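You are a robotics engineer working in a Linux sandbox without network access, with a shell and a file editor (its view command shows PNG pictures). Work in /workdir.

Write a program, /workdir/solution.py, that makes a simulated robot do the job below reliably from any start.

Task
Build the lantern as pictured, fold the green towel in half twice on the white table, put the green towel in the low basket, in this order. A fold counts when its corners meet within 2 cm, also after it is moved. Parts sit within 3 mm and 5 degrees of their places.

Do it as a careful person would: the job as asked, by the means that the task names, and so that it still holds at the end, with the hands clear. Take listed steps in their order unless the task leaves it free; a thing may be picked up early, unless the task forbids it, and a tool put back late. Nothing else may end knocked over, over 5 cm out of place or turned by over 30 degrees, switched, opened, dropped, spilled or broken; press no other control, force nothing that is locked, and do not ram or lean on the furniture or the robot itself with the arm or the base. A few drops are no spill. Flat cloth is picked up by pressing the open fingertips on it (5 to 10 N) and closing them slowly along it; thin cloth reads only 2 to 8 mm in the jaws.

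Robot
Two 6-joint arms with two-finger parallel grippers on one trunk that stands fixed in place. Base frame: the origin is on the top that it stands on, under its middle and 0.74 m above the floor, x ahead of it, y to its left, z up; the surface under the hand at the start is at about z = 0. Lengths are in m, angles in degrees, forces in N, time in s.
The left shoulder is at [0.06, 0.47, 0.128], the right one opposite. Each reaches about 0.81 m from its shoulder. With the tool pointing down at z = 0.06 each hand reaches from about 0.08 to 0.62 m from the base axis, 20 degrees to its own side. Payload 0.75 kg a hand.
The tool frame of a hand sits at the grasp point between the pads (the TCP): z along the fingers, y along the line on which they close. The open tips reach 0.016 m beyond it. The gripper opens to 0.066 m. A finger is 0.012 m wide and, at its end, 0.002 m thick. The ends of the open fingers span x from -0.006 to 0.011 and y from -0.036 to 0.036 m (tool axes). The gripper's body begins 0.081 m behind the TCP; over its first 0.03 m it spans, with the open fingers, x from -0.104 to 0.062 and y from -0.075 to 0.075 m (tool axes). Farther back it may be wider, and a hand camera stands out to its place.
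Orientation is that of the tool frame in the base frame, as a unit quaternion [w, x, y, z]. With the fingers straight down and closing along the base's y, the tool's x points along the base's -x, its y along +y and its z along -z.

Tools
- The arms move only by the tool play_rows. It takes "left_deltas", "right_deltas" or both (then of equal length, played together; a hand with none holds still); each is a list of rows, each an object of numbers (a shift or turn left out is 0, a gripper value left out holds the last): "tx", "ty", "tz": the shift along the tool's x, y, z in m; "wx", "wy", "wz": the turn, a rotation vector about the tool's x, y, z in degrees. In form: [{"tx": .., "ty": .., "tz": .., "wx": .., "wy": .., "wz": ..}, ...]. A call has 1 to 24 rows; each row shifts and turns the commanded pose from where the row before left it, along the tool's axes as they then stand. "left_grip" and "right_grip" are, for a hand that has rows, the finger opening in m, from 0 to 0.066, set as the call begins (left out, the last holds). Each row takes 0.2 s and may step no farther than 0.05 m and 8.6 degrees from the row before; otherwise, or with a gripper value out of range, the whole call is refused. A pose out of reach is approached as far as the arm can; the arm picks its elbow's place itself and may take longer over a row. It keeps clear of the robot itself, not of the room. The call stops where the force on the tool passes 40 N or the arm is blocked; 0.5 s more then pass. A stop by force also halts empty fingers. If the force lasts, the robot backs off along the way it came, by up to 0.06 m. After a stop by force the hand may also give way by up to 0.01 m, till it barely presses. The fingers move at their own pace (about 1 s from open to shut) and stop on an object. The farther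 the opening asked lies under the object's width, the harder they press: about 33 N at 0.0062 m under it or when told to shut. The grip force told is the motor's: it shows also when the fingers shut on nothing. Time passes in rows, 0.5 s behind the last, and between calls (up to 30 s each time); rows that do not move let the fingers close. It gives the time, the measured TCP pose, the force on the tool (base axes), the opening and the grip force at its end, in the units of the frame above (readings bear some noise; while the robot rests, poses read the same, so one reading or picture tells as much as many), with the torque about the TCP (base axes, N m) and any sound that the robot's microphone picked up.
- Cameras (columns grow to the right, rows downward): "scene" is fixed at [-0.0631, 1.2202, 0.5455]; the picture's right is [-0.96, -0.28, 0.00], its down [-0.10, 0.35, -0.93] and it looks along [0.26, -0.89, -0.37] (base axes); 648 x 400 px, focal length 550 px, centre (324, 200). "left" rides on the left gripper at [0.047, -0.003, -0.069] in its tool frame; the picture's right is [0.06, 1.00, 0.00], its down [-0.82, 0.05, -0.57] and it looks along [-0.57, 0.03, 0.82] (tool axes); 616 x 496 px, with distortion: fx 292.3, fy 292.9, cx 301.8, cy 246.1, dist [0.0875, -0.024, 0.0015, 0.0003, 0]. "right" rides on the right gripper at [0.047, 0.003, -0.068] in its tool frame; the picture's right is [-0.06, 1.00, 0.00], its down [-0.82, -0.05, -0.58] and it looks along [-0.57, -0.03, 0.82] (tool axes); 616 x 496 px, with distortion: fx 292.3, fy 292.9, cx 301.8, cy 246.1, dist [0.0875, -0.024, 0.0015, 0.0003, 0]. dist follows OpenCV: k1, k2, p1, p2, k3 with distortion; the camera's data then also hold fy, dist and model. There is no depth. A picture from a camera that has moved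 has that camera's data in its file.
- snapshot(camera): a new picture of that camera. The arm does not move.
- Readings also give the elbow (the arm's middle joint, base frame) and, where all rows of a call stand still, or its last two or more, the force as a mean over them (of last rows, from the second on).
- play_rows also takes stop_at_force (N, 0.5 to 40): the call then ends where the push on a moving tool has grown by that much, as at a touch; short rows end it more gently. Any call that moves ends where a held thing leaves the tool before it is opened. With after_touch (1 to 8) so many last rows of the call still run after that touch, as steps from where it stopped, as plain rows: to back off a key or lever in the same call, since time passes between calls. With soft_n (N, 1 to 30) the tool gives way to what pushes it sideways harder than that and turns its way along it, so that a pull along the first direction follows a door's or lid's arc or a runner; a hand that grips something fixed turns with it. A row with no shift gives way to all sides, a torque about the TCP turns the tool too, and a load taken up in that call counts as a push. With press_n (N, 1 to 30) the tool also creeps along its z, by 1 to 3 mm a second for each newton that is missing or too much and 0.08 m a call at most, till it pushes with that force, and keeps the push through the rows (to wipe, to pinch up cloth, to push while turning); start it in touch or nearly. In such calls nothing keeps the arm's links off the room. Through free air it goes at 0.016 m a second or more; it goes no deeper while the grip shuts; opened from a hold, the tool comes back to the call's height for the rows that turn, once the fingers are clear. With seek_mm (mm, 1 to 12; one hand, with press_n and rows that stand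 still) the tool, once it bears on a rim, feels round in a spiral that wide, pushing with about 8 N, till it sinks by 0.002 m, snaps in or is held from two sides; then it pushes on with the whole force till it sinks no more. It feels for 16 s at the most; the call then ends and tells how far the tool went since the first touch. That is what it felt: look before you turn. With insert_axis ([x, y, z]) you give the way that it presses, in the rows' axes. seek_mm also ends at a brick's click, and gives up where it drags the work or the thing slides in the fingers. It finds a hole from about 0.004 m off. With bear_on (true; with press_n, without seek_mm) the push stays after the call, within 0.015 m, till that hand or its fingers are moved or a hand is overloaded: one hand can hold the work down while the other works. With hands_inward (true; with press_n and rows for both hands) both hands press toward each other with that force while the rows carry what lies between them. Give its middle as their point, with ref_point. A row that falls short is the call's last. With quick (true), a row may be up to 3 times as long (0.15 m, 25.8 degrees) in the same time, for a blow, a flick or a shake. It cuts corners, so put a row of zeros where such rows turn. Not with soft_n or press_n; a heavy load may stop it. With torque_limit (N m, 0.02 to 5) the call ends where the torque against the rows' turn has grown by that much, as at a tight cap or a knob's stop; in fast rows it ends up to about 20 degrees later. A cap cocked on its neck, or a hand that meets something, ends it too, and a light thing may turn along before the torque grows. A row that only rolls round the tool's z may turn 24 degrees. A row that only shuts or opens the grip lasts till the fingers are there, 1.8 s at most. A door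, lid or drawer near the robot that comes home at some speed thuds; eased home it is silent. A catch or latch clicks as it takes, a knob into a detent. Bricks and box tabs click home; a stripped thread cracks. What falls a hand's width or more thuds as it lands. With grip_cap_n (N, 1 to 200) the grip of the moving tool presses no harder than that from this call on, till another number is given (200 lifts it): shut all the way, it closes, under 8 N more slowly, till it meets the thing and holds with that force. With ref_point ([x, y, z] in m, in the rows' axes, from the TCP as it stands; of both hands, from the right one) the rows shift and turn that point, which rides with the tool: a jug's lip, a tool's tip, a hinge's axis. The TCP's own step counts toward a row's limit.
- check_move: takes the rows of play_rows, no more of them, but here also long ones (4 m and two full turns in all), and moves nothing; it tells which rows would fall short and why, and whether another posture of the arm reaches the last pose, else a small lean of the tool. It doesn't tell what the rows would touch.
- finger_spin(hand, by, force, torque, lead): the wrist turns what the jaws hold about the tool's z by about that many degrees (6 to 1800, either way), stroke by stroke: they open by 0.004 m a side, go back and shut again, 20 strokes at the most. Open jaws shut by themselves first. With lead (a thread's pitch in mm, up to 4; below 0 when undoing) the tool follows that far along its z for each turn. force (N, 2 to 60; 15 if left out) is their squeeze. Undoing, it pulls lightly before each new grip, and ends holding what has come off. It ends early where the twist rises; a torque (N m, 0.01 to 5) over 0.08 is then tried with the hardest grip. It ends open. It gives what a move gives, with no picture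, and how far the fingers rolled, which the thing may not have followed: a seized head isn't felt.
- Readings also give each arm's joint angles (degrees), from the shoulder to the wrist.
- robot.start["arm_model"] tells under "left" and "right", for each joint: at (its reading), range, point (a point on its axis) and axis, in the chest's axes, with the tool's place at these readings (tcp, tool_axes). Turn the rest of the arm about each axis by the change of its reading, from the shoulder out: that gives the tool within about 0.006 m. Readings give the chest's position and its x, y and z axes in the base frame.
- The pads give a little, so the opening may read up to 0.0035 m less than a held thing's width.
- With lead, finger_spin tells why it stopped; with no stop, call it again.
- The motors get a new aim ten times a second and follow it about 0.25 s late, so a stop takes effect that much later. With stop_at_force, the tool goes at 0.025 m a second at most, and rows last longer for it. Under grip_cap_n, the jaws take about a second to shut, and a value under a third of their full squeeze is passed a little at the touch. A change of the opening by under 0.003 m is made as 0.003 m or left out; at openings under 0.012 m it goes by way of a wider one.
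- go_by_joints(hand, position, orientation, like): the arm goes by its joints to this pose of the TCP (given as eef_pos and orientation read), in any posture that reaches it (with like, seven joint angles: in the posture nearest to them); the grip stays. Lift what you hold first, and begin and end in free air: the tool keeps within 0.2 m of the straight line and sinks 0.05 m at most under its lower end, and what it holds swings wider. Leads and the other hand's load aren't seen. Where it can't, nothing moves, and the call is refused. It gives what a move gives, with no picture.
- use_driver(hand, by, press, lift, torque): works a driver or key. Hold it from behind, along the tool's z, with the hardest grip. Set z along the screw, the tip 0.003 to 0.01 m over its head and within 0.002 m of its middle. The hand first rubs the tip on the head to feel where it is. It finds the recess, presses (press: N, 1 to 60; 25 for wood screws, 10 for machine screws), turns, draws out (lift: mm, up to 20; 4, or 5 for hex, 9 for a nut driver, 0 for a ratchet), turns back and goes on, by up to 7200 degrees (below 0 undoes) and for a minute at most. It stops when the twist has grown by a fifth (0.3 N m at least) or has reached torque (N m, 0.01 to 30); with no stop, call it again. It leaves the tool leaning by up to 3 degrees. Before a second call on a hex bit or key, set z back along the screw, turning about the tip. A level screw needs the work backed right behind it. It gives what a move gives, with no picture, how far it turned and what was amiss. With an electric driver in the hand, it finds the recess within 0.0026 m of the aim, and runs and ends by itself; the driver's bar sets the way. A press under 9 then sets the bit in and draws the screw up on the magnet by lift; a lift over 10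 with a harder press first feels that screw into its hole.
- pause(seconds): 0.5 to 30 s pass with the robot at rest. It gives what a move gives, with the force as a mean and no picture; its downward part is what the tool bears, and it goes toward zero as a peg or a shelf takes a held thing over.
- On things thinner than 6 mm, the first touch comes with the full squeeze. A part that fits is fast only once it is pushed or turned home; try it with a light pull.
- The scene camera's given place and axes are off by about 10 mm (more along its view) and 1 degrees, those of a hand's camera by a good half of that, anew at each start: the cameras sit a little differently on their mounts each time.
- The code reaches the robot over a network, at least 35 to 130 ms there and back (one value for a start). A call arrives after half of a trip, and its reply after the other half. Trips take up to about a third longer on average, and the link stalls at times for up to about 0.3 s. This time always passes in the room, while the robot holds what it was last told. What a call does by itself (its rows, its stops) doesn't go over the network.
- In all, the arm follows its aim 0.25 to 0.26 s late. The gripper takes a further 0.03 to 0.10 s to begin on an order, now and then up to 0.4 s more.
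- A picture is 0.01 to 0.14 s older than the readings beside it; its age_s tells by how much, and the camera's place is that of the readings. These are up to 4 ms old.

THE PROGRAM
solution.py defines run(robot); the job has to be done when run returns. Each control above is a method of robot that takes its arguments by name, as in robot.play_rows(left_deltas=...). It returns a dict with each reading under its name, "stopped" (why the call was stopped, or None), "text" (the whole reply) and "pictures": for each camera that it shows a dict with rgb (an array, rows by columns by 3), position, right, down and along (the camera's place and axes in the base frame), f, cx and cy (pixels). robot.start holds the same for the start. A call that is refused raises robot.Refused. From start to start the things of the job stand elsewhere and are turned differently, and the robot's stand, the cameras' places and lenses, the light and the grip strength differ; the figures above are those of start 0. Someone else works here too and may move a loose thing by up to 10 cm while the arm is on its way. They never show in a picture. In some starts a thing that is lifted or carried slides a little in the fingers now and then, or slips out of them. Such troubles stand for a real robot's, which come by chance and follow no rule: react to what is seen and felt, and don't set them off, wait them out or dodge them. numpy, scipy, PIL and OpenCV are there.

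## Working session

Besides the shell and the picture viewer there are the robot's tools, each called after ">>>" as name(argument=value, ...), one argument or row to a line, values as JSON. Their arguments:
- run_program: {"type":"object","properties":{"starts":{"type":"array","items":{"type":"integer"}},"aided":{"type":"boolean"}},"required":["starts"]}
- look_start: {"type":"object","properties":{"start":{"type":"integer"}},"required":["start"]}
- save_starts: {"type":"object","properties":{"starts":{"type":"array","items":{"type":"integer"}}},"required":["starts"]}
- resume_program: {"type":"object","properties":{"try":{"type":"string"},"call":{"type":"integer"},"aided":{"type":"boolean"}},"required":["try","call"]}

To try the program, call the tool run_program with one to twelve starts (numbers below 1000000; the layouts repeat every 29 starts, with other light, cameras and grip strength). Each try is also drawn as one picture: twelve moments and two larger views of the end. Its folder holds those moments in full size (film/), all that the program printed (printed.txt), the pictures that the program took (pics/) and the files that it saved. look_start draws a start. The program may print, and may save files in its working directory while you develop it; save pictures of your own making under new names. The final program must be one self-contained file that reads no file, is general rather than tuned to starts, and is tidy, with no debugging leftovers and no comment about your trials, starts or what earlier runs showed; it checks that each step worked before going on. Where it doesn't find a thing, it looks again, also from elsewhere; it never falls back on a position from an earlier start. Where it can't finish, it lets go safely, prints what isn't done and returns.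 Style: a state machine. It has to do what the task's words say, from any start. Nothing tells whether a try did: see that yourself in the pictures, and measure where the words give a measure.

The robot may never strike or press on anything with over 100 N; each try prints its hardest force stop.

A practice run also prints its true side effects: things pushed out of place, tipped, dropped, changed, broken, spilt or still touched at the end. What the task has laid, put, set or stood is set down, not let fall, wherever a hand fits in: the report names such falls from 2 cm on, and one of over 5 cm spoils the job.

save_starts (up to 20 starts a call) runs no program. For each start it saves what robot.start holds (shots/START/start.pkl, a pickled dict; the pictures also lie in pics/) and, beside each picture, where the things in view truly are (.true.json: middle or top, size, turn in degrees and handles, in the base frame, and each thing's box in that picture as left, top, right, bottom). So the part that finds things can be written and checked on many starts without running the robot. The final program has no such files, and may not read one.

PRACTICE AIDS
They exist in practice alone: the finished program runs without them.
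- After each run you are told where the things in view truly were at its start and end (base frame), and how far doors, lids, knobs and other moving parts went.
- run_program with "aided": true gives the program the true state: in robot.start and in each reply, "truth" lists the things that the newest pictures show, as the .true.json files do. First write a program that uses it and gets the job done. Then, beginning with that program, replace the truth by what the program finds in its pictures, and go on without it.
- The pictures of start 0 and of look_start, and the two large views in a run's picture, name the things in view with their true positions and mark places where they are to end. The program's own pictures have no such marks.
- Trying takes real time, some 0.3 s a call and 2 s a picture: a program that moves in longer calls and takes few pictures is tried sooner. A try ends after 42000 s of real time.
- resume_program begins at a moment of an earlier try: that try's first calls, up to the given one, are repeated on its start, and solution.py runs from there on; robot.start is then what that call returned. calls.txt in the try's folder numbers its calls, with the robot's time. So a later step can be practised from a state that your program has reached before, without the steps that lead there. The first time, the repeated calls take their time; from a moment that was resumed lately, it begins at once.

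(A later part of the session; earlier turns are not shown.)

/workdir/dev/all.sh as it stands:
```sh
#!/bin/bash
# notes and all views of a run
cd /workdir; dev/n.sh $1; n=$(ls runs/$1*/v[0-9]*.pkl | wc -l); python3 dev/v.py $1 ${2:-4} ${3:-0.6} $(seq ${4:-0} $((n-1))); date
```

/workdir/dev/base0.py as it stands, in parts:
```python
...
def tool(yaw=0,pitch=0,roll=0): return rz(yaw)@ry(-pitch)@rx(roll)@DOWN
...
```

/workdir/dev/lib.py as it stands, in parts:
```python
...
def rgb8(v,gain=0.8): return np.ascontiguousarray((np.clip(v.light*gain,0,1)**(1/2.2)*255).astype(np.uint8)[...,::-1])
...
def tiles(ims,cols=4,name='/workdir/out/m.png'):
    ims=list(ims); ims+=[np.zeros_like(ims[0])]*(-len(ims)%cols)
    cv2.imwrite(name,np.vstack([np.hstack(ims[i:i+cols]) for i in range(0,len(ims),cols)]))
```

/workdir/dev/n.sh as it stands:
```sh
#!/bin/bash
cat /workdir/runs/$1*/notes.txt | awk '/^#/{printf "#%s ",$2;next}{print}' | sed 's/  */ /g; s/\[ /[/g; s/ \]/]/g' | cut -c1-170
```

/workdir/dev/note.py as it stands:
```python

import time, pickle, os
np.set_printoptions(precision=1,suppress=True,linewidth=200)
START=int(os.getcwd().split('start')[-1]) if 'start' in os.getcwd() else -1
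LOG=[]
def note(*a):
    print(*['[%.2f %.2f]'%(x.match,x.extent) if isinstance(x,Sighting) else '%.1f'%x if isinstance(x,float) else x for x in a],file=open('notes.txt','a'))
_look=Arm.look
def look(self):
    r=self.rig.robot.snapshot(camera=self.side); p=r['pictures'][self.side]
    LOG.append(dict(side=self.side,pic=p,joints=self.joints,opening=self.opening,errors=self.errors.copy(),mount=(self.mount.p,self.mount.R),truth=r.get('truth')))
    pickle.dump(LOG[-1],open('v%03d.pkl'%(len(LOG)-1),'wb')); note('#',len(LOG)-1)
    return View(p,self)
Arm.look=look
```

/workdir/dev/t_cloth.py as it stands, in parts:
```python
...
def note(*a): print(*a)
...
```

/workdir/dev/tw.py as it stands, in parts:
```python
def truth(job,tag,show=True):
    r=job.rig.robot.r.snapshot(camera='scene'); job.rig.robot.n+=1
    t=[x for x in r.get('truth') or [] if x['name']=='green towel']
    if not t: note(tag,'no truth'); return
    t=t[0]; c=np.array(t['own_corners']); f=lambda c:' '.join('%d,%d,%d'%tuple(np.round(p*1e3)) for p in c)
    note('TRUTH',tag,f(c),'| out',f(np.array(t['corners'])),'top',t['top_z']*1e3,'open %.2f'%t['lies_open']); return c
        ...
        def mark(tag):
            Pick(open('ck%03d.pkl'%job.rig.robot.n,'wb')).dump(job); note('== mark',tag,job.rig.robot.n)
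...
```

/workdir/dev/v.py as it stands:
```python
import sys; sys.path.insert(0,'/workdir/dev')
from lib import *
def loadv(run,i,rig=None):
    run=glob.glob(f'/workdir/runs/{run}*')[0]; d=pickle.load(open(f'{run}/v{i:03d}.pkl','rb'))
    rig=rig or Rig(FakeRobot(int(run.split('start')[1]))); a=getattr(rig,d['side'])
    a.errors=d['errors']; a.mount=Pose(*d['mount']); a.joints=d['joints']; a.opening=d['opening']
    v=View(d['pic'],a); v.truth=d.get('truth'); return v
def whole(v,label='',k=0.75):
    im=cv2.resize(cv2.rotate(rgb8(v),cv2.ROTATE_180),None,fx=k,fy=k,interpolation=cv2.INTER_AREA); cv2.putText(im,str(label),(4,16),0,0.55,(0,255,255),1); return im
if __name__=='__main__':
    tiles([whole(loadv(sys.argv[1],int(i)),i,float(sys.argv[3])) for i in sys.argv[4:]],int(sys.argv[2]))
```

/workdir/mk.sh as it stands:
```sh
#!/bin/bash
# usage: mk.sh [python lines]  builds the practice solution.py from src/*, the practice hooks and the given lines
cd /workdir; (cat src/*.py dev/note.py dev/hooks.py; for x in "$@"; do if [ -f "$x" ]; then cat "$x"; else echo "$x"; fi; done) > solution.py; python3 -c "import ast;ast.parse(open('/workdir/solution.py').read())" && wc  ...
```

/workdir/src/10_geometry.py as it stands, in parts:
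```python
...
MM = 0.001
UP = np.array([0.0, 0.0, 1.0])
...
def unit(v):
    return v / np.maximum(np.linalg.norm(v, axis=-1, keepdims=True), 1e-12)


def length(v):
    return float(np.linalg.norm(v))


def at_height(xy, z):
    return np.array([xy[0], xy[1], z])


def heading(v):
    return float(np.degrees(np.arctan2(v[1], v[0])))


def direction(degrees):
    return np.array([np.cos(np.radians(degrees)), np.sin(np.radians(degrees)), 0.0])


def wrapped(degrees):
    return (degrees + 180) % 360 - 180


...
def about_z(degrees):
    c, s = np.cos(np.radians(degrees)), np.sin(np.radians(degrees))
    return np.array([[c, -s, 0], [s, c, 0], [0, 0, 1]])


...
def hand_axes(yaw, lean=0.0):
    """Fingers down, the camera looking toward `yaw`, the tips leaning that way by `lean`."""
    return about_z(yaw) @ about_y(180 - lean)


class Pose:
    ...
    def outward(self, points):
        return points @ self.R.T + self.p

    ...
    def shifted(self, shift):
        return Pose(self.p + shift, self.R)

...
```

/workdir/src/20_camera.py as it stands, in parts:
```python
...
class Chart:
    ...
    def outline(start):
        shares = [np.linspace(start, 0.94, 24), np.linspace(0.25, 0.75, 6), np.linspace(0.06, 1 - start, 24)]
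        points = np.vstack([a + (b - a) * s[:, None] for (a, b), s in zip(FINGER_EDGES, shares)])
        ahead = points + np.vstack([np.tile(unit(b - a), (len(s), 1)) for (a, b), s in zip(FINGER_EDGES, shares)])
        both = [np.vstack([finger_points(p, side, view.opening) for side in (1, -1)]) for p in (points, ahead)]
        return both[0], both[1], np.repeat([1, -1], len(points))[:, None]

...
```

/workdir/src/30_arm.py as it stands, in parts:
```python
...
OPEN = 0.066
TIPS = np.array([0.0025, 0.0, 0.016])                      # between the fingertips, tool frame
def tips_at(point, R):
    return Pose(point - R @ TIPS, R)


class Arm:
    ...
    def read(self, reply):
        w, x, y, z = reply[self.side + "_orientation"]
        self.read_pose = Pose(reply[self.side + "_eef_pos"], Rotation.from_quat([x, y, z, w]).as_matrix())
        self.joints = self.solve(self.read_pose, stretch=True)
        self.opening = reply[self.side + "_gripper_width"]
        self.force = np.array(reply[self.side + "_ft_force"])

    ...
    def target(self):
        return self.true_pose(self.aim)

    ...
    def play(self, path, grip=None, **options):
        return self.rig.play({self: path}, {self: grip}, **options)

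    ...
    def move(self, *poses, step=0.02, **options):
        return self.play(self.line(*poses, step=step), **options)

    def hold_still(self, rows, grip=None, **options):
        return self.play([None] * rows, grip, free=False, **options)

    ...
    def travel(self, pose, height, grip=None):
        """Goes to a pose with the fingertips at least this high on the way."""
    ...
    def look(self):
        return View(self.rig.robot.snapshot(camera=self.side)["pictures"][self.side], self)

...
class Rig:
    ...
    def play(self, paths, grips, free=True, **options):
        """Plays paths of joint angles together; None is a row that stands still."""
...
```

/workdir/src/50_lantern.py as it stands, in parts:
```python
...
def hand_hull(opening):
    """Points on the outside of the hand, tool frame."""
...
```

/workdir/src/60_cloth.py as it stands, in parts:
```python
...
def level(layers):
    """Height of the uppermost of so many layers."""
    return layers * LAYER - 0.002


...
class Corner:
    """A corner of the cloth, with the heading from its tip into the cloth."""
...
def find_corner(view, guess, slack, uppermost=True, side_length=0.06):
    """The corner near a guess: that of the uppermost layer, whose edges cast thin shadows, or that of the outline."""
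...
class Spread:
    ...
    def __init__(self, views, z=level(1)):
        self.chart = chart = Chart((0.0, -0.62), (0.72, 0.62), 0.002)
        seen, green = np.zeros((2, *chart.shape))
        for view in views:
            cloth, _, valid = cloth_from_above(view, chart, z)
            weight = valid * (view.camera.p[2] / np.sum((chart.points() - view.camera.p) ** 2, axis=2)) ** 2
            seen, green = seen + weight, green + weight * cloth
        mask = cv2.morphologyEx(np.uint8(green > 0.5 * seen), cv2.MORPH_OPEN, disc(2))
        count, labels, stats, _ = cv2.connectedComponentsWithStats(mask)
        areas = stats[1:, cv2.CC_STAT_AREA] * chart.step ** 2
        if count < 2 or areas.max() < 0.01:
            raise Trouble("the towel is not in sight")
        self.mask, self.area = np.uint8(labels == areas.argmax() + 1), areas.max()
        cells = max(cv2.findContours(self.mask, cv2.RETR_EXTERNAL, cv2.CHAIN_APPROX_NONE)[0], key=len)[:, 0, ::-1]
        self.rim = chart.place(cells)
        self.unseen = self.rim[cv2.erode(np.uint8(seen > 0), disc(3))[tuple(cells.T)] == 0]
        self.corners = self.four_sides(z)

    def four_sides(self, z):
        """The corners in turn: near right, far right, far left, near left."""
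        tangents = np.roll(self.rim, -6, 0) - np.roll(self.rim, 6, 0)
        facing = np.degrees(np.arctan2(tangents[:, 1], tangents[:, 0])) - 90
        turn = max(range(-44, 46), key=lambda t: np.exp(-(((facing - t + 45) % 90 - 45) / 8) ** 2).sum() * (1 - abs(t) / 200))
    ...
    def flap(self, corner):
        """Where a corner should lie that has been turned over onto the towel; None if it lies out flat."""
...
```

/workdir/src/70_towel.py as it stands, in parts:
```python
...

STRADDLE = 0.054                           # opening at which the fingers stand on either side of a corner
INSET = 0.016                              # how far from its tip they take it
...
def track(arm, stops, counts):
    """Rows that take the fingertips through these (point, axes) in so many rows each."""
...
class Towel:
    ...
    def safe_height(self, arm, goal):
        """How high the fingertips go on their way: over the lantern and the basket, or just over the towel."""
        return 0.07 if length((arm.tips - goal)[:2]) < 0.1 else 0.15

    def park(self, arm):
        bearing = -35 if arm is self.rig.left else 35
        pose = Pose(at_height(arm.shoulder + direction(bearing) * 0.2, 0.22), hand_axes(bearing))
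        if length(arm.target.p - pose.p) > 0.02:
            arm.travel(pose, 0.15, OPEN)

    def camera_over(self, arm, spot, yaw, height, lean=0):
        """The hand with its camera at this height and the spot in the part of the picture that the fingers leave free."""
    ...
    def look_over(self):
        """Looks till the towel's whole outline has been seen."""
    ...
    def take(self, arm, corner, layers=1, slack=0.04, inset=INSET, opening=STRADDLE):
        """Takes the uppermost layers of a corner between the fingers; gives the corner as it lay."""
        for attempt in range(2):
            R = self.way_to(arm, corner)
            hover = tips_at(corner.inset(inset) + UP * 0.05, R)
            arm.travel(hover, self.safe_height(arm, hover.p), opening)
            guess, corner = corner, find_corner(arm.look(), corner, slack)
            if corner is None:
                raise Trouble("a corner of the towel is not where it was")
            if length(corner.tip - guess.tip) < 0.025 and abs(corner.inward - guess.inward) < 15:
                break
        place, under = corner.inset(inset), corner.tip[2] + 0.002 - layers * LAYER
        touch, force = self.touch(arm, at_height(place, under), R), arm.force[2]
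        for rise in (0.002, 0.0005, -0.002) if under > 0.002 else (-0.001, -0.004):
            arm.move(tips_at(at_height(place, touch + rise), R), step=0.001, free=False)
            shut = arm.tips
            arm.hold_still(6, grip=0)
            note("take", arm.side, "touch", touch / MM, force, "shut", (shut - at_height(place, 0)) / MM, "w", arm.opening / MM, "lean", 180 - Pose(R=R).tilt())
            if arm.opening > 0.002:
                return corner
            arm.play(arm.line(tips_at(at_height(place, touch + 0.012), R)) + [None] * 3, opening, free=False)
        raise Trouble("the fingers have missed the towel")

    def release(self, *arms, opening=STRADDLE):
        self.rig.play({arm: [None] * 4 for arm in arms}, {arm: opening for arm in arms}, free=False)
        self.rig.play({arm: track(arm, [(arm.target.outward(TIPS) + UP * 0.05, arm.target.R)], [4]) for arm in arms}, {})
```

View /workdir/out/m.png

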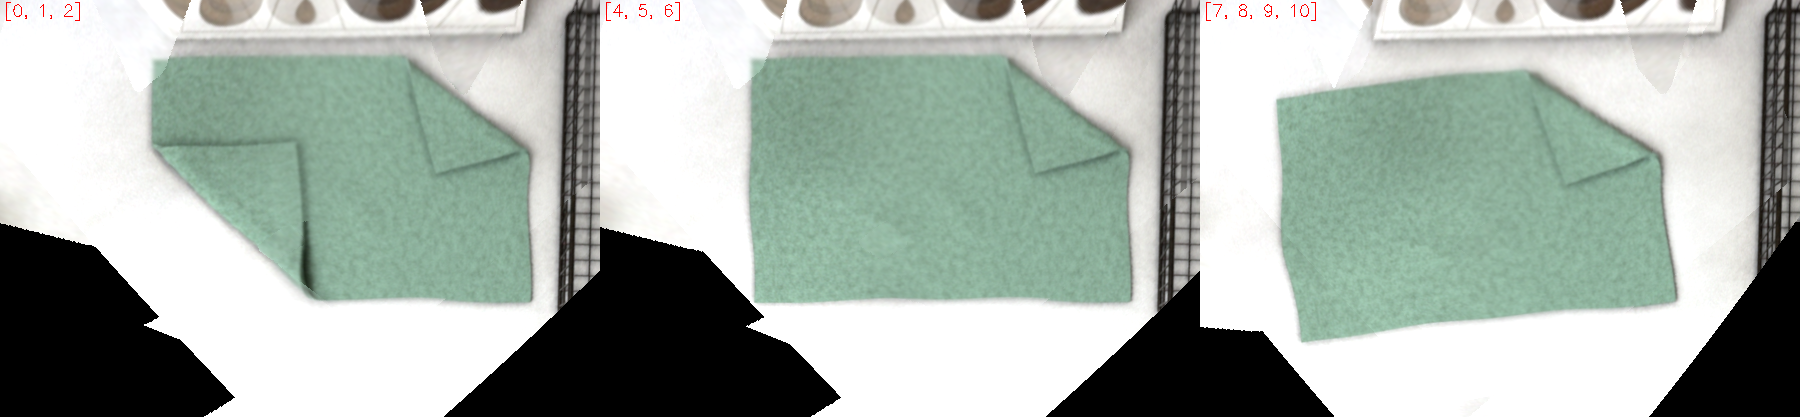

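```bash
cd /workdir && python3 - <<'E'
p='src/60_cloth.py'; s=open(p).read()
s=s.replace("""        self.corners = self.four_sides(z)
""","""        self.corners = self.four_sides(z)
        for corner in self.corners:
            outermost = self.rim[(self.rim @ direction(corner.inward)[:2]).argmin()]
            if self.flap(corner) is None and length(outermost - corner.tip[:2]) < 0.035:
                corner.tip = at_height(outermost, z) - direction(corner.inward) * 0.003
""")
open(p,'w').write(s)
E
cat > dev/e2.py <<'E'
RESUME=('036_start107',200)
@experiment
def PATCH(job,T,L,R,mark):
    c=job.c; c[3].tip=np.array([0.188,0.187,0.003])
    T.park(R); far=T.take(L,job.f1); near=T.take(R,c[0]); truth(job,'taken'); mark('taken')
    u=unit(c[2].tip+c[3].tip-c[0].tip-c[1].tip); v=np.cross(u,UP); half=0.293/2-INSET/2**.5
    RL,RR=L.target.R,R.target.R
    mid=np.mean([k.tip for k in c],axis=0); end=(c[2].tip+c[3].tip)/2
    an,af=mid-v*half-u*0.01,mid+v*half-u*0.01
    en=end-v*half-u*0.10; ef=end+v*half-u*0.06
    RL2=hand_axes(c[2].inward); RR2=hand_axes(heading(v))
    pl=track(L,[(at_height(af,0.19),RL2),(at_height(ef,0.02),RL2)],[12,9])
    pr=track(R,[(at_height(an,0.19),RR2),(at_height(en,0.04),RR2)],[12,9])
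    for a,b in ((0,12),(12,21)):
        T.rig.play({L:pl[a:b],R:pr[a:b]},{},free=False); truth(job,'f%d'%b); note(L.tips*1e3,R.tips*1e3,L.opening*1e3,R.opening*1e3,L.force,R.force); L.look(); R.look()
    T.release(L,R); truth(job,'released'); mark('fold1')
    T.spots=[np.array([0.4,0.12,0]),np.array([0.28,0.1,0])]
    s=T.look_over(); job.c=s.corners; mark('spread')
E
./mk.sh dev/tw.py dev/e2.py
```

```text
1654 solution.py
```

>>> resume_program(
  try="036_start107",
  call=200,
  aided=true,
)

```text
start 107: the program ran to its end; ended at 350 s after 18 calls; force stops 0; side effects: fresh towel is still touched; picture: runs/037_start107/film.png
truly, at the start (base frame, m): lantern foot middle [0.299, 0.406, 0.015], turned 133.0 degrees; lantern cup middle [0.338, 0.16, 0.007], turned 165.0 degrees; lantern tealight middle [0.367, 0.3, 0.009], turned 78.0 degrees; lantern glass middle [0.567, 0.192, 0.035], turned 173.0 degrees; lantern band middle [0.455, 0.354, 0.008], turned 94.0 degrees; lantern crown middle [0.441, 0.171, 0.013], turned -93.0 degrees; green towel middle [0.384, -0.1, 0.004], its own corners [[0.233, -0.323, 0.003], [0.384, -0.21, 0.008], [0.521, 0.132, 0.003], [0.42, -0.044, 0.008]], 82% lying open; white table top [0.35, -0.1, 0.0], turned -90.0 degrees; low basket top [0.397, -0.458, 0.004], turned -91.0 degrees; leaflet middle [0.645, -0.099, 0.133], turned -88.0 degrees; laundry powder box middle [0.7, 0.25, 0.118], turned -90.0 degrees; low basket middle [0.397, -0.458, 0.034], turned -91.0 degrees
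truly, at the end (base frame, m): lantern foot middle [0.3, 0.405, 0.015], turned 133.0 degrees; lantern glass middle [0.3, 0.405, 0.059], turned -157.0 degrees; lantern band middle [0.3, 0.404, 0.032], turned 98.0 degrees; lantern crown middle [0.299, 0.405, 0.1], turned -61.0 degrees; green towel middle [0.349, -0.013, 0.004], its own corners [[0.236, -0.257, 0.003], [0.37, -0.128, 0.01], [0.471, 0.221, 0.003], [0.18, 0.19, 0.005]], 92% lying open; white table top [0.35, -0.1, 0.0], turned -90.0 degrees; low basket middle [0.397, -0.458, 0.034], turned -91.0 degrees; leaflet middle [0.645, -0.099, 0.133], turned -88.0 degrees; parts bin middle [0.395, -0.66, 0.063], turned -90.0 degrees
```

```bash
cd /workdir && dev/all.sh 037
```

```text
#0 corner [378.3 -133.2] 21.2 -71.8 0.82 0.86
 touch 0.0 [-0.2 -1.1 1.6] [-1.9 5.5 5.4]
take left touch 6.6 5.4 shut [-0.6 -1.7 7.1] w 2.6 lean 38.0
#1 corner [241.4 -258.9] 459.5 369.5 0.59 0.74
 touch 0.0 [3.5 4.4 5.8] [-0.2 -0.2 11.]
take right touch 5.8 11.0 shut [2. 2. 7.4] w 0.0 lean 0.0
take right touch 5.8 11.0 shut [2.9 3.8 6.9] w 0.0 lean 0.0
TROUBLE the fingers have missed the towel
== end None call 218 real 0
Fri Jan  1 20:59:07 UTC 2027
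```

View /workdir/out/m.png

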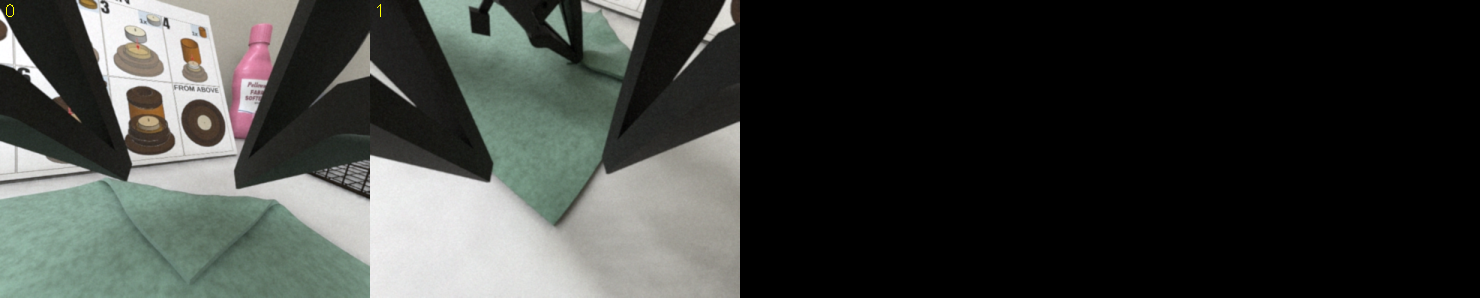

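```bash
cd /workdir && cat > dev/e4.py <<'E'
RESUME=('036_start107',200)
@experiment
def PATCH(job,T,L,R,mark):
    c=job.c; T.park(L); k=c[0]
    for inset,z in ((0.016,0.004),(0.016,0.0),(0.016,-0.004),(0.022,0.003)):
        Rr=hand_axes(k.inward); R.travel(tips_at(k.inset(inset)+UP*0.05,Rr),0.07,0.054); k=find_corner(R.look(),k,0.03); p=k.inset(inset)
        for h in (0.02,0.012,0.009,0.006,0.003,0,-0.004):
            if h>=z: R.move(tips_at(at_height(p,h),Rr),step=0.005,free=h>0.01); note(h*1e3,(R.tips-at_height(p,0))*1e3,R.force)
        R.look(); R.hold_still(4,grip=0.02); R.look(); R.hold_still(5,grip=0); R.look(); note('w',R.opening*1e3,(R.tips-at_height(p,0))*1e3,R.force)
        T.release(R)
E
./mk.sh dev/tw.py dev/e4.py
```

```text
1646 solution.py
```

>>> resume_program(
  try="036_start107",
  call=200,
  aided=true,
)

```text
start 107: the program ran to its end; ended at 381 s after 58 calls; force stops 0; side effects: none; picture: runs/038_start107/film.png
truly, at the start (base frame, m): lantern foot middle [0.299, 0.406, 0.015], turned 133.0 degrees; lantern cup middle [0.338, 0.16, 0.007], turned 165.0 degrees; lantern tealight middle [0.367, 0.3, 0.009], turned 78.0 degrees; lantern glass middle [0.567, 0.192, 0.035], turned 173.0 degrees; lantern band middle [0.455, 0.354, 0.008], turned 94.0 degrees; lantern crown middle [0.441, 0.171, 0.013], turned -93.0 degrees; green towel middle [0.384, -0.1, 0.004], its own corners [[0.233, -0.323, 0.003], [0.384, -0.21, 0.008], [0.521, 0.132, 0.003], [0.42, -0.044, 0.008]], 82% lying open; white table top [0.35, -0.1, 0.0], turned -90.0 degrees; low basket top [0.397, -0.458, 0.004], turned -91.0 degrees; leaflet middle [0.645, -0.099, 0.133], turned -88.0 degrees; laundry powder box middle [0.7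, 0.25, 0.118], turned -90.0 degrees; low basket middle [0.397, -0.458, 0.034], turned -91.0 degrees
truly, at the end (base frame, m): lantern foot middle [0.3, 0.405, 0.015], turned 133.0 degrees; lantern glass middle [0.3, 0.405, 0.059], turned -157.0 degrees; lantern band middle [0.3, 0.404, 0.032], turned 98.0 degrees; lantern crown middle [0.299, 0.405, 0.1], turned -61.0 degrees; green towel middle [0.345, -0.016, 0.004], its own corners [[0.228, -0.257, 0.018], [0.365, -0.125, 0.008], [0.466, 0.223, 0.003], [0.173, 0.178, 0.004]], 93% lying open; white table top [0.35, -0.1, 0.0], turned -90.0 degrees; low basket top [0.397, -0.458, 0.004], turned -91.0 degrees; low basket middle [0.397, -0.458, 0.034], turned -91.0 degrees; leaflet middle [0.645, -0.099, 0.133], turned -88.0 degrees
```

```bash
cd /workdir && dev/n.sh 038; cat > dev/vc.py <<'E'
import sys; sys.path.insert(0,'/workdir/dev')
from v import *
# crop round the fingertips
tiles([(lambda im:(cv2.putText(im,i,(4,16),0,0.55,(0,255,255),1),im)[1])(cv2.resize(cv2.rotate(rgb8(loadv(sys.argv[1],int(i)),1.3),cv2.ROTATE_180)[250:490,140:480],None,fx=1.1,fy=1.1)) for i in sys.argv[3:]],int(sys.argv[2]))
E
python3 dev/vc.py 038 4 $(seq 0 15)
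```

```text
#0 corner [238.4 -260.9] 459.5 369.5 0.59 0.74
20.0 [1.1 0.7 19.7] [0.8 0.7 2.9]
12.0 [0.9 0.5 12.5] [0.3 -0.1 2.6]
9.0 [0.8 0.5 9.6] [1.2 -0.2 3.2]
6.0 [-0. -0.5 6.9] [0.7 0.6 3.]
#1 #2 #3 w 0.0 [-0.2 -0.9 6.] [-0.2 -0.7 2.9]
#4 corner [238.4 -260.9] 459.5 369.5 0.57 0.76
20.0 [0.3 0.1 21.4] [0.4 0. 3.7]
12.0 [0. -0.2 12.] [0.8 -0.5 2.8]
9.0 [0.2 0.2 9.] [0.4 0.3 3.2]
6.0 [0.1 0.1 6.3] [0.2 1.2 1.1]
3.0 [0.8 0.9 2.7] [0.3 -0.1 3.2]
0.0 [1.5 2. 1.4] [-0.6 -0.4 11.6]
#5 #6 #7 w 6.9 [4.5 0.8 1.4] [1.1 -1.9 9.1]
#8 corner [238.4 -260.9] 459.5 369.5 0.58 0.71
20.0 [-0.9 0. 20.8] [0.1 0.3 3.2]
12.0 [0. 0.6 12.] [1. 0.9 3.1]
9.0 [0.1 0. 9.5] [0.1 -0.2 3.3]
6.0 [0. -0.2 6.6] [1.3 -0.2 3.3]
3.0 [-0.1 -0.4 3.2] [0. 0.2 2.5]
0.0 [0.2 0.1 0.3] [0.4 -0.4 2.7]
-4.0 [0.3 0.4 -0.7] [-2.3 -4.5 17.4]
#9 #10 #11 w 7.3 [-7.4 7.1 -0.8] [-8.9 0. 17.8]
#12 corner [234.4 -258.9] 456.5 369.5 0.59 0.76
20.0 [0.6 -0.3 20.] [0.7 -0.5 3.8]
12.0 [0.2 0.4 11.9] [-0.3 0.5 3.3]
9.0 [-0.2 0.2 8.2] [-0.4 -1. 1.2]
6.0 [0.3 0.5 5.4] [0.7 -0.4 3.]
3.0 [0.2 0.4 3.3] [-0.4 0.6 4.9]
#13 #14 #15 w 5.9 [0.1 0.6 2.8] [-1.4 -1.3 4.5]
== end None call 258 real 0
```

View /workdir/out/m.png

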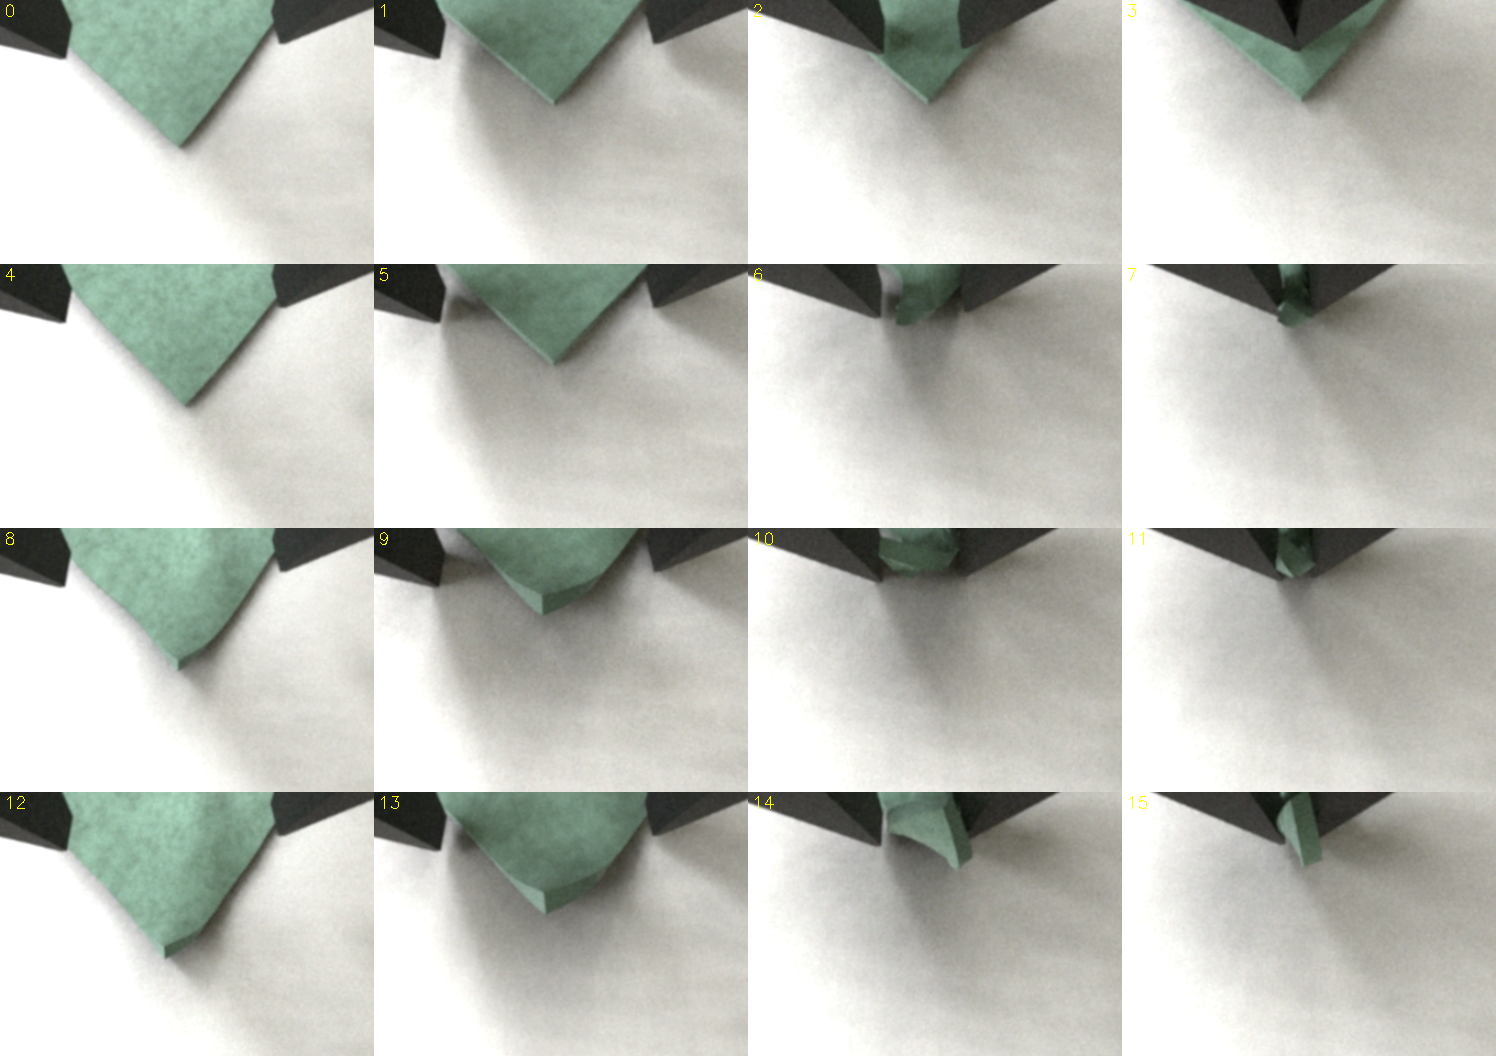

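```bash
cd /workdir && python3 - <<'E'
p='src/70_towel.py'; s=open(p).read()
s=s.replace("STRADDLE = 0.054 ","STRADDLE = 0.066 ")
s=s.replace("""        for rise in (0.002, 0.0005, -0.002) if under > 0.002 else (-0.001, -0.004):
            arm.move(tips_at(at_height(place, touch + rise), R), step=0.001, free=False)
""","""        pressed = arm.target.outward(TIPS)[2]
        for height in touch + np.array([0.0015, 0, -0.002]) if under > 0.002 else pressed - np.array([0, 0.002, 0.004]):
            arm.move(tips_at(at_height(place, height), R), step=0.002, free=False)
""")
open(p,'w').write(s)
E
sed -n '/def take/,$p' src/70_towel.py; ./mk.sh dev/tw.py dev/e2.py
```

```text
    def take(self, arm, corner, layers=1, slack=0.04, inset=INSET, opening=STRADDLE):
        """Takes the uppermost layers of a corner between the fingers; gives the corner as it lay."""
        for attempt in range(2):
            R = self.way_to(arm, corner)
            hover = tips_at(corner.inset(inset) + UP * 0.05, R)
            arm.travel(hover, self.safe_height(arm, hover.p), opening)
            guess, corner = corner, find_corner(arm.look(), corner, slack)
            if corner is None:
                raise Trouble("a corner of the towel is not where it was")
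            if length(corner.tip - guess.tip) < 0.025 and abs(corner.inward - guess.inward) < 15:
                break
        place, under = corner.inset(inset), corner.tip[2] + 0.002 - layers * LAYER
        touch, force = self.touch(arm, at_height(place, under), R), arm.force[2]
        pressed = arm.target.outward(TIPS)[2]
        for height in touch + np.array([0.0015, 0, -0.002]) if under > 0.002 else pressed - np.array([0, 0.002, 0.004]):
            arm.move(tips_at(at_height(place, height), R), step=0.002, free=False)
            shut = arm.tips
            arm.hold_still(6, grip=0)
            note("take", arm.side, "touch", touch / MM, force, "shut", (shut - at_height(place, 0)) / MM, "w", arm.opening / MM, "lean", 180 - Pose(R=R).tilt())
            if arm.opening > 0.002:
                return corner
            arm.play(arm.line(tips_at(at_height(place, touch + 0.012), R)) + [None] * 3, opening, free=False)
        raise Trouble("the fingers have missed the towel")

    def release(self, *arms, opening=STRADDLE):
        self.rig.play({arm: [None] * 4 for arm in arms}, {arm: opening for arm in arms}, free=False)
        self.rig.play({arm: track(arm, [(arm.target.outward(TIPS) + UP * 0.05, arm.target.R)], [4]) for arm in arms}, {})
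1655 solution.py
```

>>> resume_program(
  try="036_start107",
  call=200,
  aided=true,
)

```text
start 107: the program ran to its end; ended at 362 s after 34 calls; force stops 0; side effects: none; picture: runs/039_start107/film.png
truly, at the start (base frame, m): lantern foot middle [0.299, 0.406, 0.015], turned 133.0 degrees; lantern cup middle [0.338, 0.16, 0.007], turned 165.0 degrees; lantern tealight middle [0.367, 0.3, 0.009], turned 78.0 degrees; lantern glass middle [0.567, 0.192, 0.035], turned 173.0 degrees; lantern band middle [0.455, 0.354, 0.008], turned 94.0 degrees; lantern crown middle [0.441, 0.171, 0.013], turned -93.0 degrees; green towel middle [0.384, -0.1, 0.004], its own corners [[0.233, -0.323, 0.003], [0.384, -0.21, 0.008], [0.521, 0.132, 0.003], [0.42, -0.044, 0.008]], 82% lying open; white table top [0.35, -0.1, 0.0], turned -90.0 degrees; low basket top [0.397, -0.458, 0.004], turned -91.0 degrees; leaflet middle [0.645, -0.099, 0.133], turned -88.0 degrees; laundry powder box middle [0.7, 0.25, 0.118], turned -90.0 degrees; low basket middle [0.397, -0.458, 0.034], turned -91.0 degrees
truly, at the end (base frame, m): lantern foot middle [0.3, 0.405, 0.015], turned 133.0 degrees; lantern glass middle [0.3, 0.405, 0.059], turned -157.0 degrees; lantern band middle [0.3, 0.404, 0.032], turned 98.0 degrees; lantern crown middle [0.299, 0.405, 0.1], turned -61.0 degrees; green towel middle [0.343, 0.074, 0.006], its own corners [[0.208, 0.158, 0.011], [0.466, 0.175, 0.009], [0.468, 0.224, 0.003], [0.175, 0.184, 0.005]], 57% lying open; white table top [0.35, -0.1, 0.0], turned -90.0 degrees; low basket top [0.397, -0.458, 0.004], turned -91.0 degrees; low basket middle [0.397, -0.458, 0.034], turned -91.0 degrees; parts bin middle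 [0.395, -0.66, 0.063], turned -90.0 degrees
```

```bash
cd /workdir && r=$(ls runs | tail -1 | cut -c1-3); echo $r; dev/all.sh $r
```

```text
039
#0 corner [378.3 -132.2] 21.2 -71.8 0.81 0.87
 touch 0.0 [-0.2 -1.3 1.8] [-2.9 7.8 5.8]
take left touch 6.8 5.8 shut [-0.2 -2.2 10.] w 3.6 lean 38.0
#1 corner [238.4 -260.9] 459.5 369.5 0.59 0.75
 touch 0.0 [3.5 3.7 5.1] [0.2 1.1 8.6]
take right touch 5.1 8.6 shut [3.3 3.7 4.7] w 3.6 lean 0.0
TRUTH taken 230,-257,2 371,-126,9 468,225,3 175,184,3 | out 175,184,3 230,-257,2 426,-198,3 468,225,3 top 19.0 open 0.92
== mark taken 215
TRUTH f12 203,-46,189 485,-1,198 468,225,3 175,184,4 | out 175,184,4 203,-46,189 505,-28,22 468,225,3 top 199.0 open 0.59
[492.8 -16.7 189.] [229.3 -47.5 191.3] 2.6 3.3 [-10. 9.7 -5.1] [-1.6 -6.8 -2.5]
#2 #3 TRUTH f21 191,86,38 469,164,29 467,225,3 175,184,5 | out 175,184,5 211,-46,23 506,-19,3 467,225,3 top 49.0 open 0.56
[473. 153.7 18.5] [219.3 85.3 42.2] 2.6 3.3 [-0.5 -1.5 1.6] [-3. -13.1 -0.9]
#4 #5 TRUTH released 208,158,11 466,175,9 468,224,3 175,184,5 | out 175,184,5 212,-50,21 506,-19,3 468,224,3 top 34.0 open 0.57
== mark fold1 226
#6 #7 #8 spread 775.4 [210.1 -68.3] [520.3 -29.9] [477.8 220.4] [185.6 181.8]
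== mark spread 234
== end None call 234 real 0
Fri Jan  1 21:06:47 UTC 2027
```

View /workdir/out/m.png

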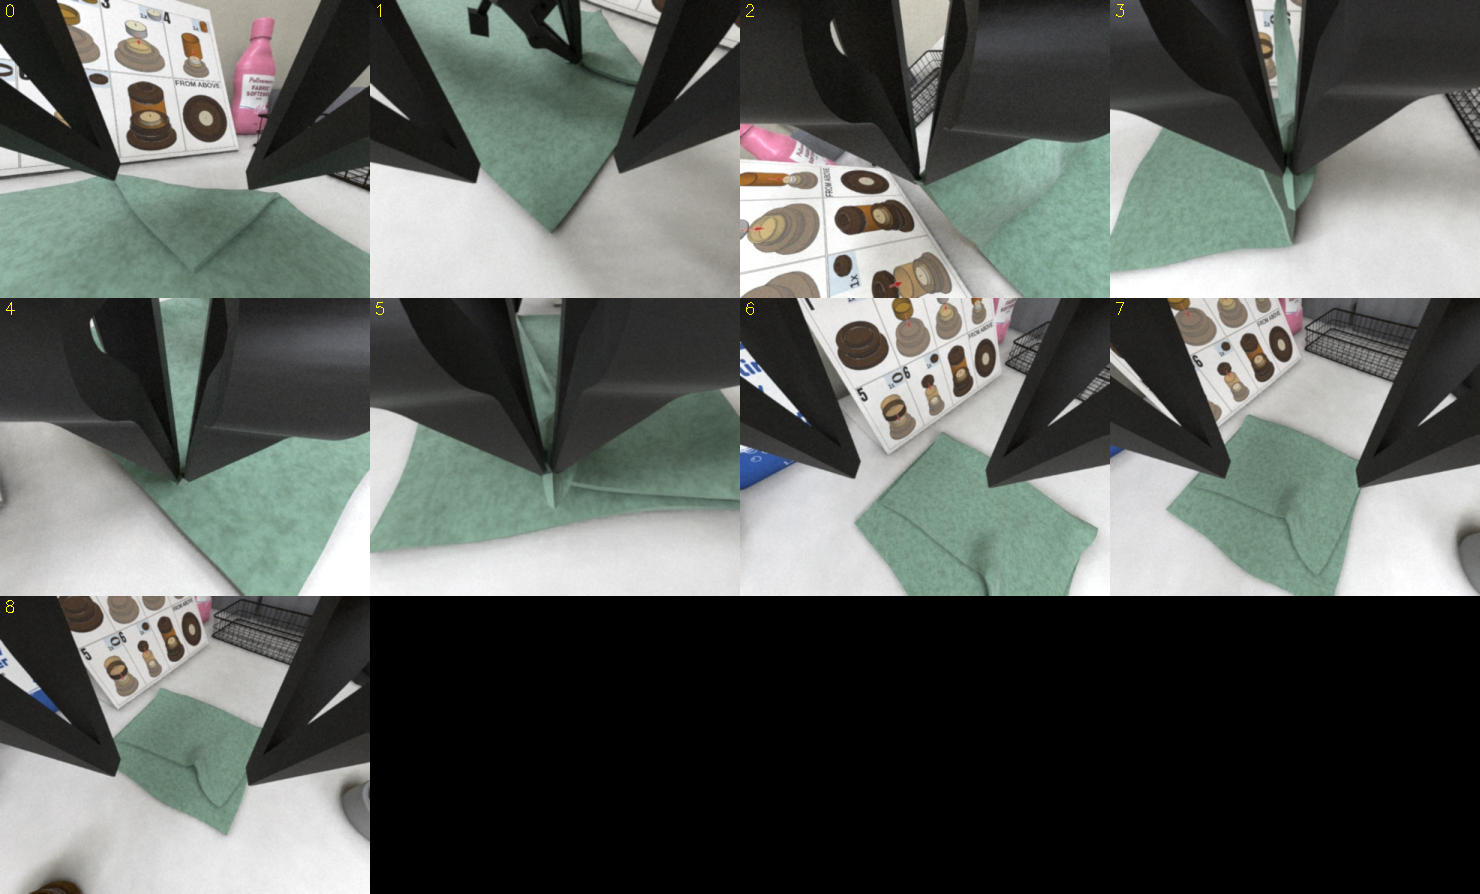

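```bash
cd /workdir && python3 - <<'E'
import sys; sys.path.insert(0,'/workdir/dev')
from v import *
import pickle
l=loadv('039',0); r=loadv('039',1)
PL=l.tool.shifted(-UP*0.05); PR=r.tool.shifted(-UP*0.055)
a=PL.outward(hand_hull(0.003)); b=PR.outward(hand_hull(0.066)); d=np.linalg.norm(a[:,None]-b,axis=2); i,j=np.unravel_index(d.argmin(),d.shape)
print('closest hull points',d.min()*1e3,hand_hull(0.003)[i]*1e3,hand_hull(0.066)[j]*1e3)
E
python3 - <<'E'
p='/workdir/src/70_towel.py'; s=open(p).read()
s+='''
    def inspect(self, arm, corner, slack):
        """Looks at a corner of the fold from outside: the uppermost layer's corner, and that of the outline."""
        pose = self.camera_over(arm, corner.tip, corner.inward, 0.15, lean=14)
        arm.travel(pose, self.safe_height(arm, pose.p), OPEN)
        view = arm.look()
        lowest = Corner(at_height(corner.tip, level(1)), corner.inward)
        return find_corner(view, corner, slack), find_corner(view, lowest, slack, uppermost=False)

    def adjust(self, arm, top, bottom, layers):
        """Peels a corner back a little and lays it on the one below."""
        top = self.take(arm, top, layers)
        start, R = top.inset(INSET), arm.target.R
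        height = np.clip(0.035 + 0.6 * length(bottom.tip - top.tip), 0.05, 0.09)
        arm.play(track(arm, [(start + direction(top.inward) * 0.2 * height + UP * height, R)], [5]))
        bottom = find_corner(arm.look(), bottom, 0.025, uppermost=False) or bottom
        R = about_z(wrapped(bottom.inward - top.inward)) @ R
        arm.play(track(arm, [(at_height(bottom.inset(INSET), top.tip[2] + 0.004), R)], [7]), free=False)
        note("laid", (arm.tips - bottom.inset(INSET)) / MM, arm.force)
'''
open(p,'w').write(s)
E
cat > dev/e5.py <<'E'
RESUME=('039_start107',234)
@experiment
def PATCH(job,T,L,R,mark):
    c=job.c; T.park(R)
    for rnd in range(2):
      for k in (c[3],c[2]):
        top,bot=T.inspect(L,Corner(at_height(k.tip,level(2)),k.inward),0.07 if rnd==0 else 0.03); note('offset',(top.tip-bot.tip)*1e3)
        T.adjust(L,top,bot,1); truth(job,'laid'); L.look(); T.release(L); truth(job,'released'); mark('adjusted')
    for k in (c[3],c[2]):
        top,bot=T.inspect(L,Corner(at_height(k.tip,level(2)),k.inward),0.03); note('offset',(top.tip-bot.tip)*1e3)
E
./mk.sh dev/tw.py dev/e5.py
```

```text
closest hull points 16.139234367114373 [  0. -75. -81.] [-104.    0.  -81.]
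1666 solution.py
```

>>> resume_program(
  try="039_start107",
  call=234,
  aided=true,
)

```text
start 107: the program crashed; ended at 442 s after 60 calls; force stops 0; side effects: none; picture: runs/040_start107/film.png
truly, at the start (base frame, m): lantern foot middle [0.299, 0.406, 0.015], turned 133.0 degrees; lantern cup middle [0.338, 0.16, 0.007], turned 165.0 degrees; lantern tealight middle [0.367, 0.3, 0.009], turned 78.0 degrees; lantern glass middle [0.567, 0.192, 0.035], turned 173.0 degrees; lantern band middle [0.455, 0.354, 0.008], turned 94.0 degrees; lantern crown middle [0.441, 0.171, 0.013], turned -93.0 degrees; green towel middle [0.384, -0.1, 0.004], its own corners [[0.233, -0.323, 0.003], [0.384, -0.21, 0.008], [0.521, 0.132, 0.003], [0.42, -0.044, 0.008]], 82% lying open; white table top [0.35, -0.1, 0.0], turned -90.0 degrees; low basket top [0.397, -0.458, 0.004], turned -91.0 degrees; leaflet middle [0.645, -0.099, 0.133], turned -88.0 degrees; laundry powder box middle [0.7, 0.25, 0.118], turned -90.0 degrees; low basket middle [0.397, -0.458, 0.034], turned -91.0 degrees
truly, at the end (base frame, m): lantern foot middle [0.3, 0.405, 0.015], turned 133.0 degrees; lantern glass middle [0.3, 0.405, 0.059], turned -157.0 degrees; lantern band middle [0.3, 0.404, 0.032], turned 98.0 degrees; lantern crown middle [0.299, 0.405, 0.1], turned -61.0 degrees; green towel middle [0.35, 0.117, 0.007], its own corners [[0.189, 0.19, 0.034], [0.46, 0.231, 0.009], [0.468, 0.269, 0.003], [0.184, 0.201, 0.006]], 52% lying open; white table top [0.35, -0.1, 0.0], turned -90.0 degrees; low basket top [0.397, -0.458, 0.004], turned -91.0 degrees; laundry powder box middle [0.7, 0.25, 0.118], turned -90.0 degrees; parts bin middle [0.65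, 0.46, 0.063], turned -90.0 degrees; low basket middle [0.397, -0.458, 0.034], turned -91.0 degrees; leaflet middle [0.645, -0.099, 0.133], turned -88.0 degrees; parts bin middle [0.395, -0.66, 0.063], turned -90.0 degrees
Traceback (most recent call last):
  File "solution.py", line 1630, in run
    PATCH(job); t0=time.time()
    ~~~~~^^^^^
  File "solution.py", line 1653, in patch
    try: f(job,job.towel,job.rig.left,job.rig.right,mark)
         ~^^^^^^^^^^^^^^^^^^^^^^^^^^^^^^^^^^^^^^^^^^^^^^^
  File "solution.py", line 1663, in PATCH
    top,bot=T.inspect(L,Corner(at_height(k.tip,level(2)),k.inward),0.07 if rnd==0 else 0.03); note('offset',(top.tip-bot.tip)*1e3)
                                                                                                                     ^^^^^^^
AttributeError: 'NoneType' object has no attribute 'tip'
```

```bash
cd /workdir && dev/all.sh 040 5 0.55 | sed 's/| out.*top/top/'
```

```text
#0 corner [217.6 155.8] 343.0 265.0 0.67 0.80
corner [185.6 181.8] 370.0 274.0 0.93 0.96
offset [32. -26. 5.]
#1 corner [216.6 156.8] 343.0 265.0 0.73 0.79
 touch 0.0 [-0.3 -1.8 0.2] [1. -1.6 3.5]
 touch 3.0 [0.1 -1.8 -1.7] [1.6 -1.7 6.6]
 touch 6.0 [0.2 -2.8 -2.2] [-0.5 0.3 12.2]
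take left touch 2.8 12.2 shut [-0. -1.8 5.1] w 4.3 lean 0.0
#2 corner [196.6 167.8] 385.0 268.0 0.49 0.47
laid [0.8 -2. 10.1] [0.6 -1.5 2.2]
TRUTH laid 192,165,29 467,175,9 468,224,3 175,187,5 top 29.0 open 0.55
#3 TRUTH released 198,172,21 468,175,9 468,224,3 175,187,5 top 23.0 open 0.55
== mark adjusted 252
#4 corner [475.8 166.4] 280.5 196.5 0.93 0.80
corner [477.8 220.4] 280.5 184.5 0.94 0.98
offset [-2. -54. 5.]
#5 corner [473.8 171.4] 283.5 199.5 0.83 0.54
 touch 0.0 [1.8 1.4 0.2] [1.4 -1. 2.7]
 touch 3.0 [2.1 1.1 -1.8] [0.1 -1.4 4.4]
 touch 6.0 [2.5 0.7 -2.5] [-0.9 0.9 7.6]
take left touch 2.5 7.6 shut [1.9 1. 3.4] w 7.9 lean 0.0
#6 corner [471.8 196.4] 277.5 184.5 0.11 0.59
laid [0.4 -0.2 9.1] [8.3 -7. -2.]
TRUTH laid 209,182,22 468,225,28 471,267,8 188,196,7 top 33.0 open 0.52
#7 TRUTH released 209,182,22 475,224,14 470,266,3 187,196,7 top 24.0 open 0.54
== mark adjusted 270
#8 corner [195.6 192.8] 373.0 277.0 0.58 0.60
corner [198.6 192.8] 373.0 277.0 0.98 1.00
offset [-3. 0. 5.]
#9 corner [224.6 172.8] 352.0 274.0 0.79 0.83
#10 corner [224.6 173.8] 352.0 274.0 0.80 0.80
 touch 0.0 [0. -0.8 0.1] [0.6 -0.9 4.1]
 touch 3.0 [0.3 -0.8 -1.5] [-0.8 0.6 7.]
 touch 6.0 [0.8 -1.5 -2.] [-0.9 0.8 14.5]
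take left touch 3.0 14.5 shut [0.2 -1. 4.4] w 4.3 lean 0.0
#11 corner [201.6 183.8] 385.0 280.0 0.48 0.91
laid [1.6 0.2 9.] [0.9 -1.3 2.4]
TRUTH laid 189,191,39 460,231,9 468,269,3 184,201,6 top 39.0 open 0.52
#12 TRUTH released 189,190,34 460,231,9 468,269,3 184,201,6 top 37.0 open 0.52
== mark adjusted 291
#13 corner [465.8 224.4] 289.5 199.5 0.88 0.79
corner [485.8 248.4] 277.5 172.5 0.98 0.21
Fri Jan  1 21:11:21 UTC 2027
```

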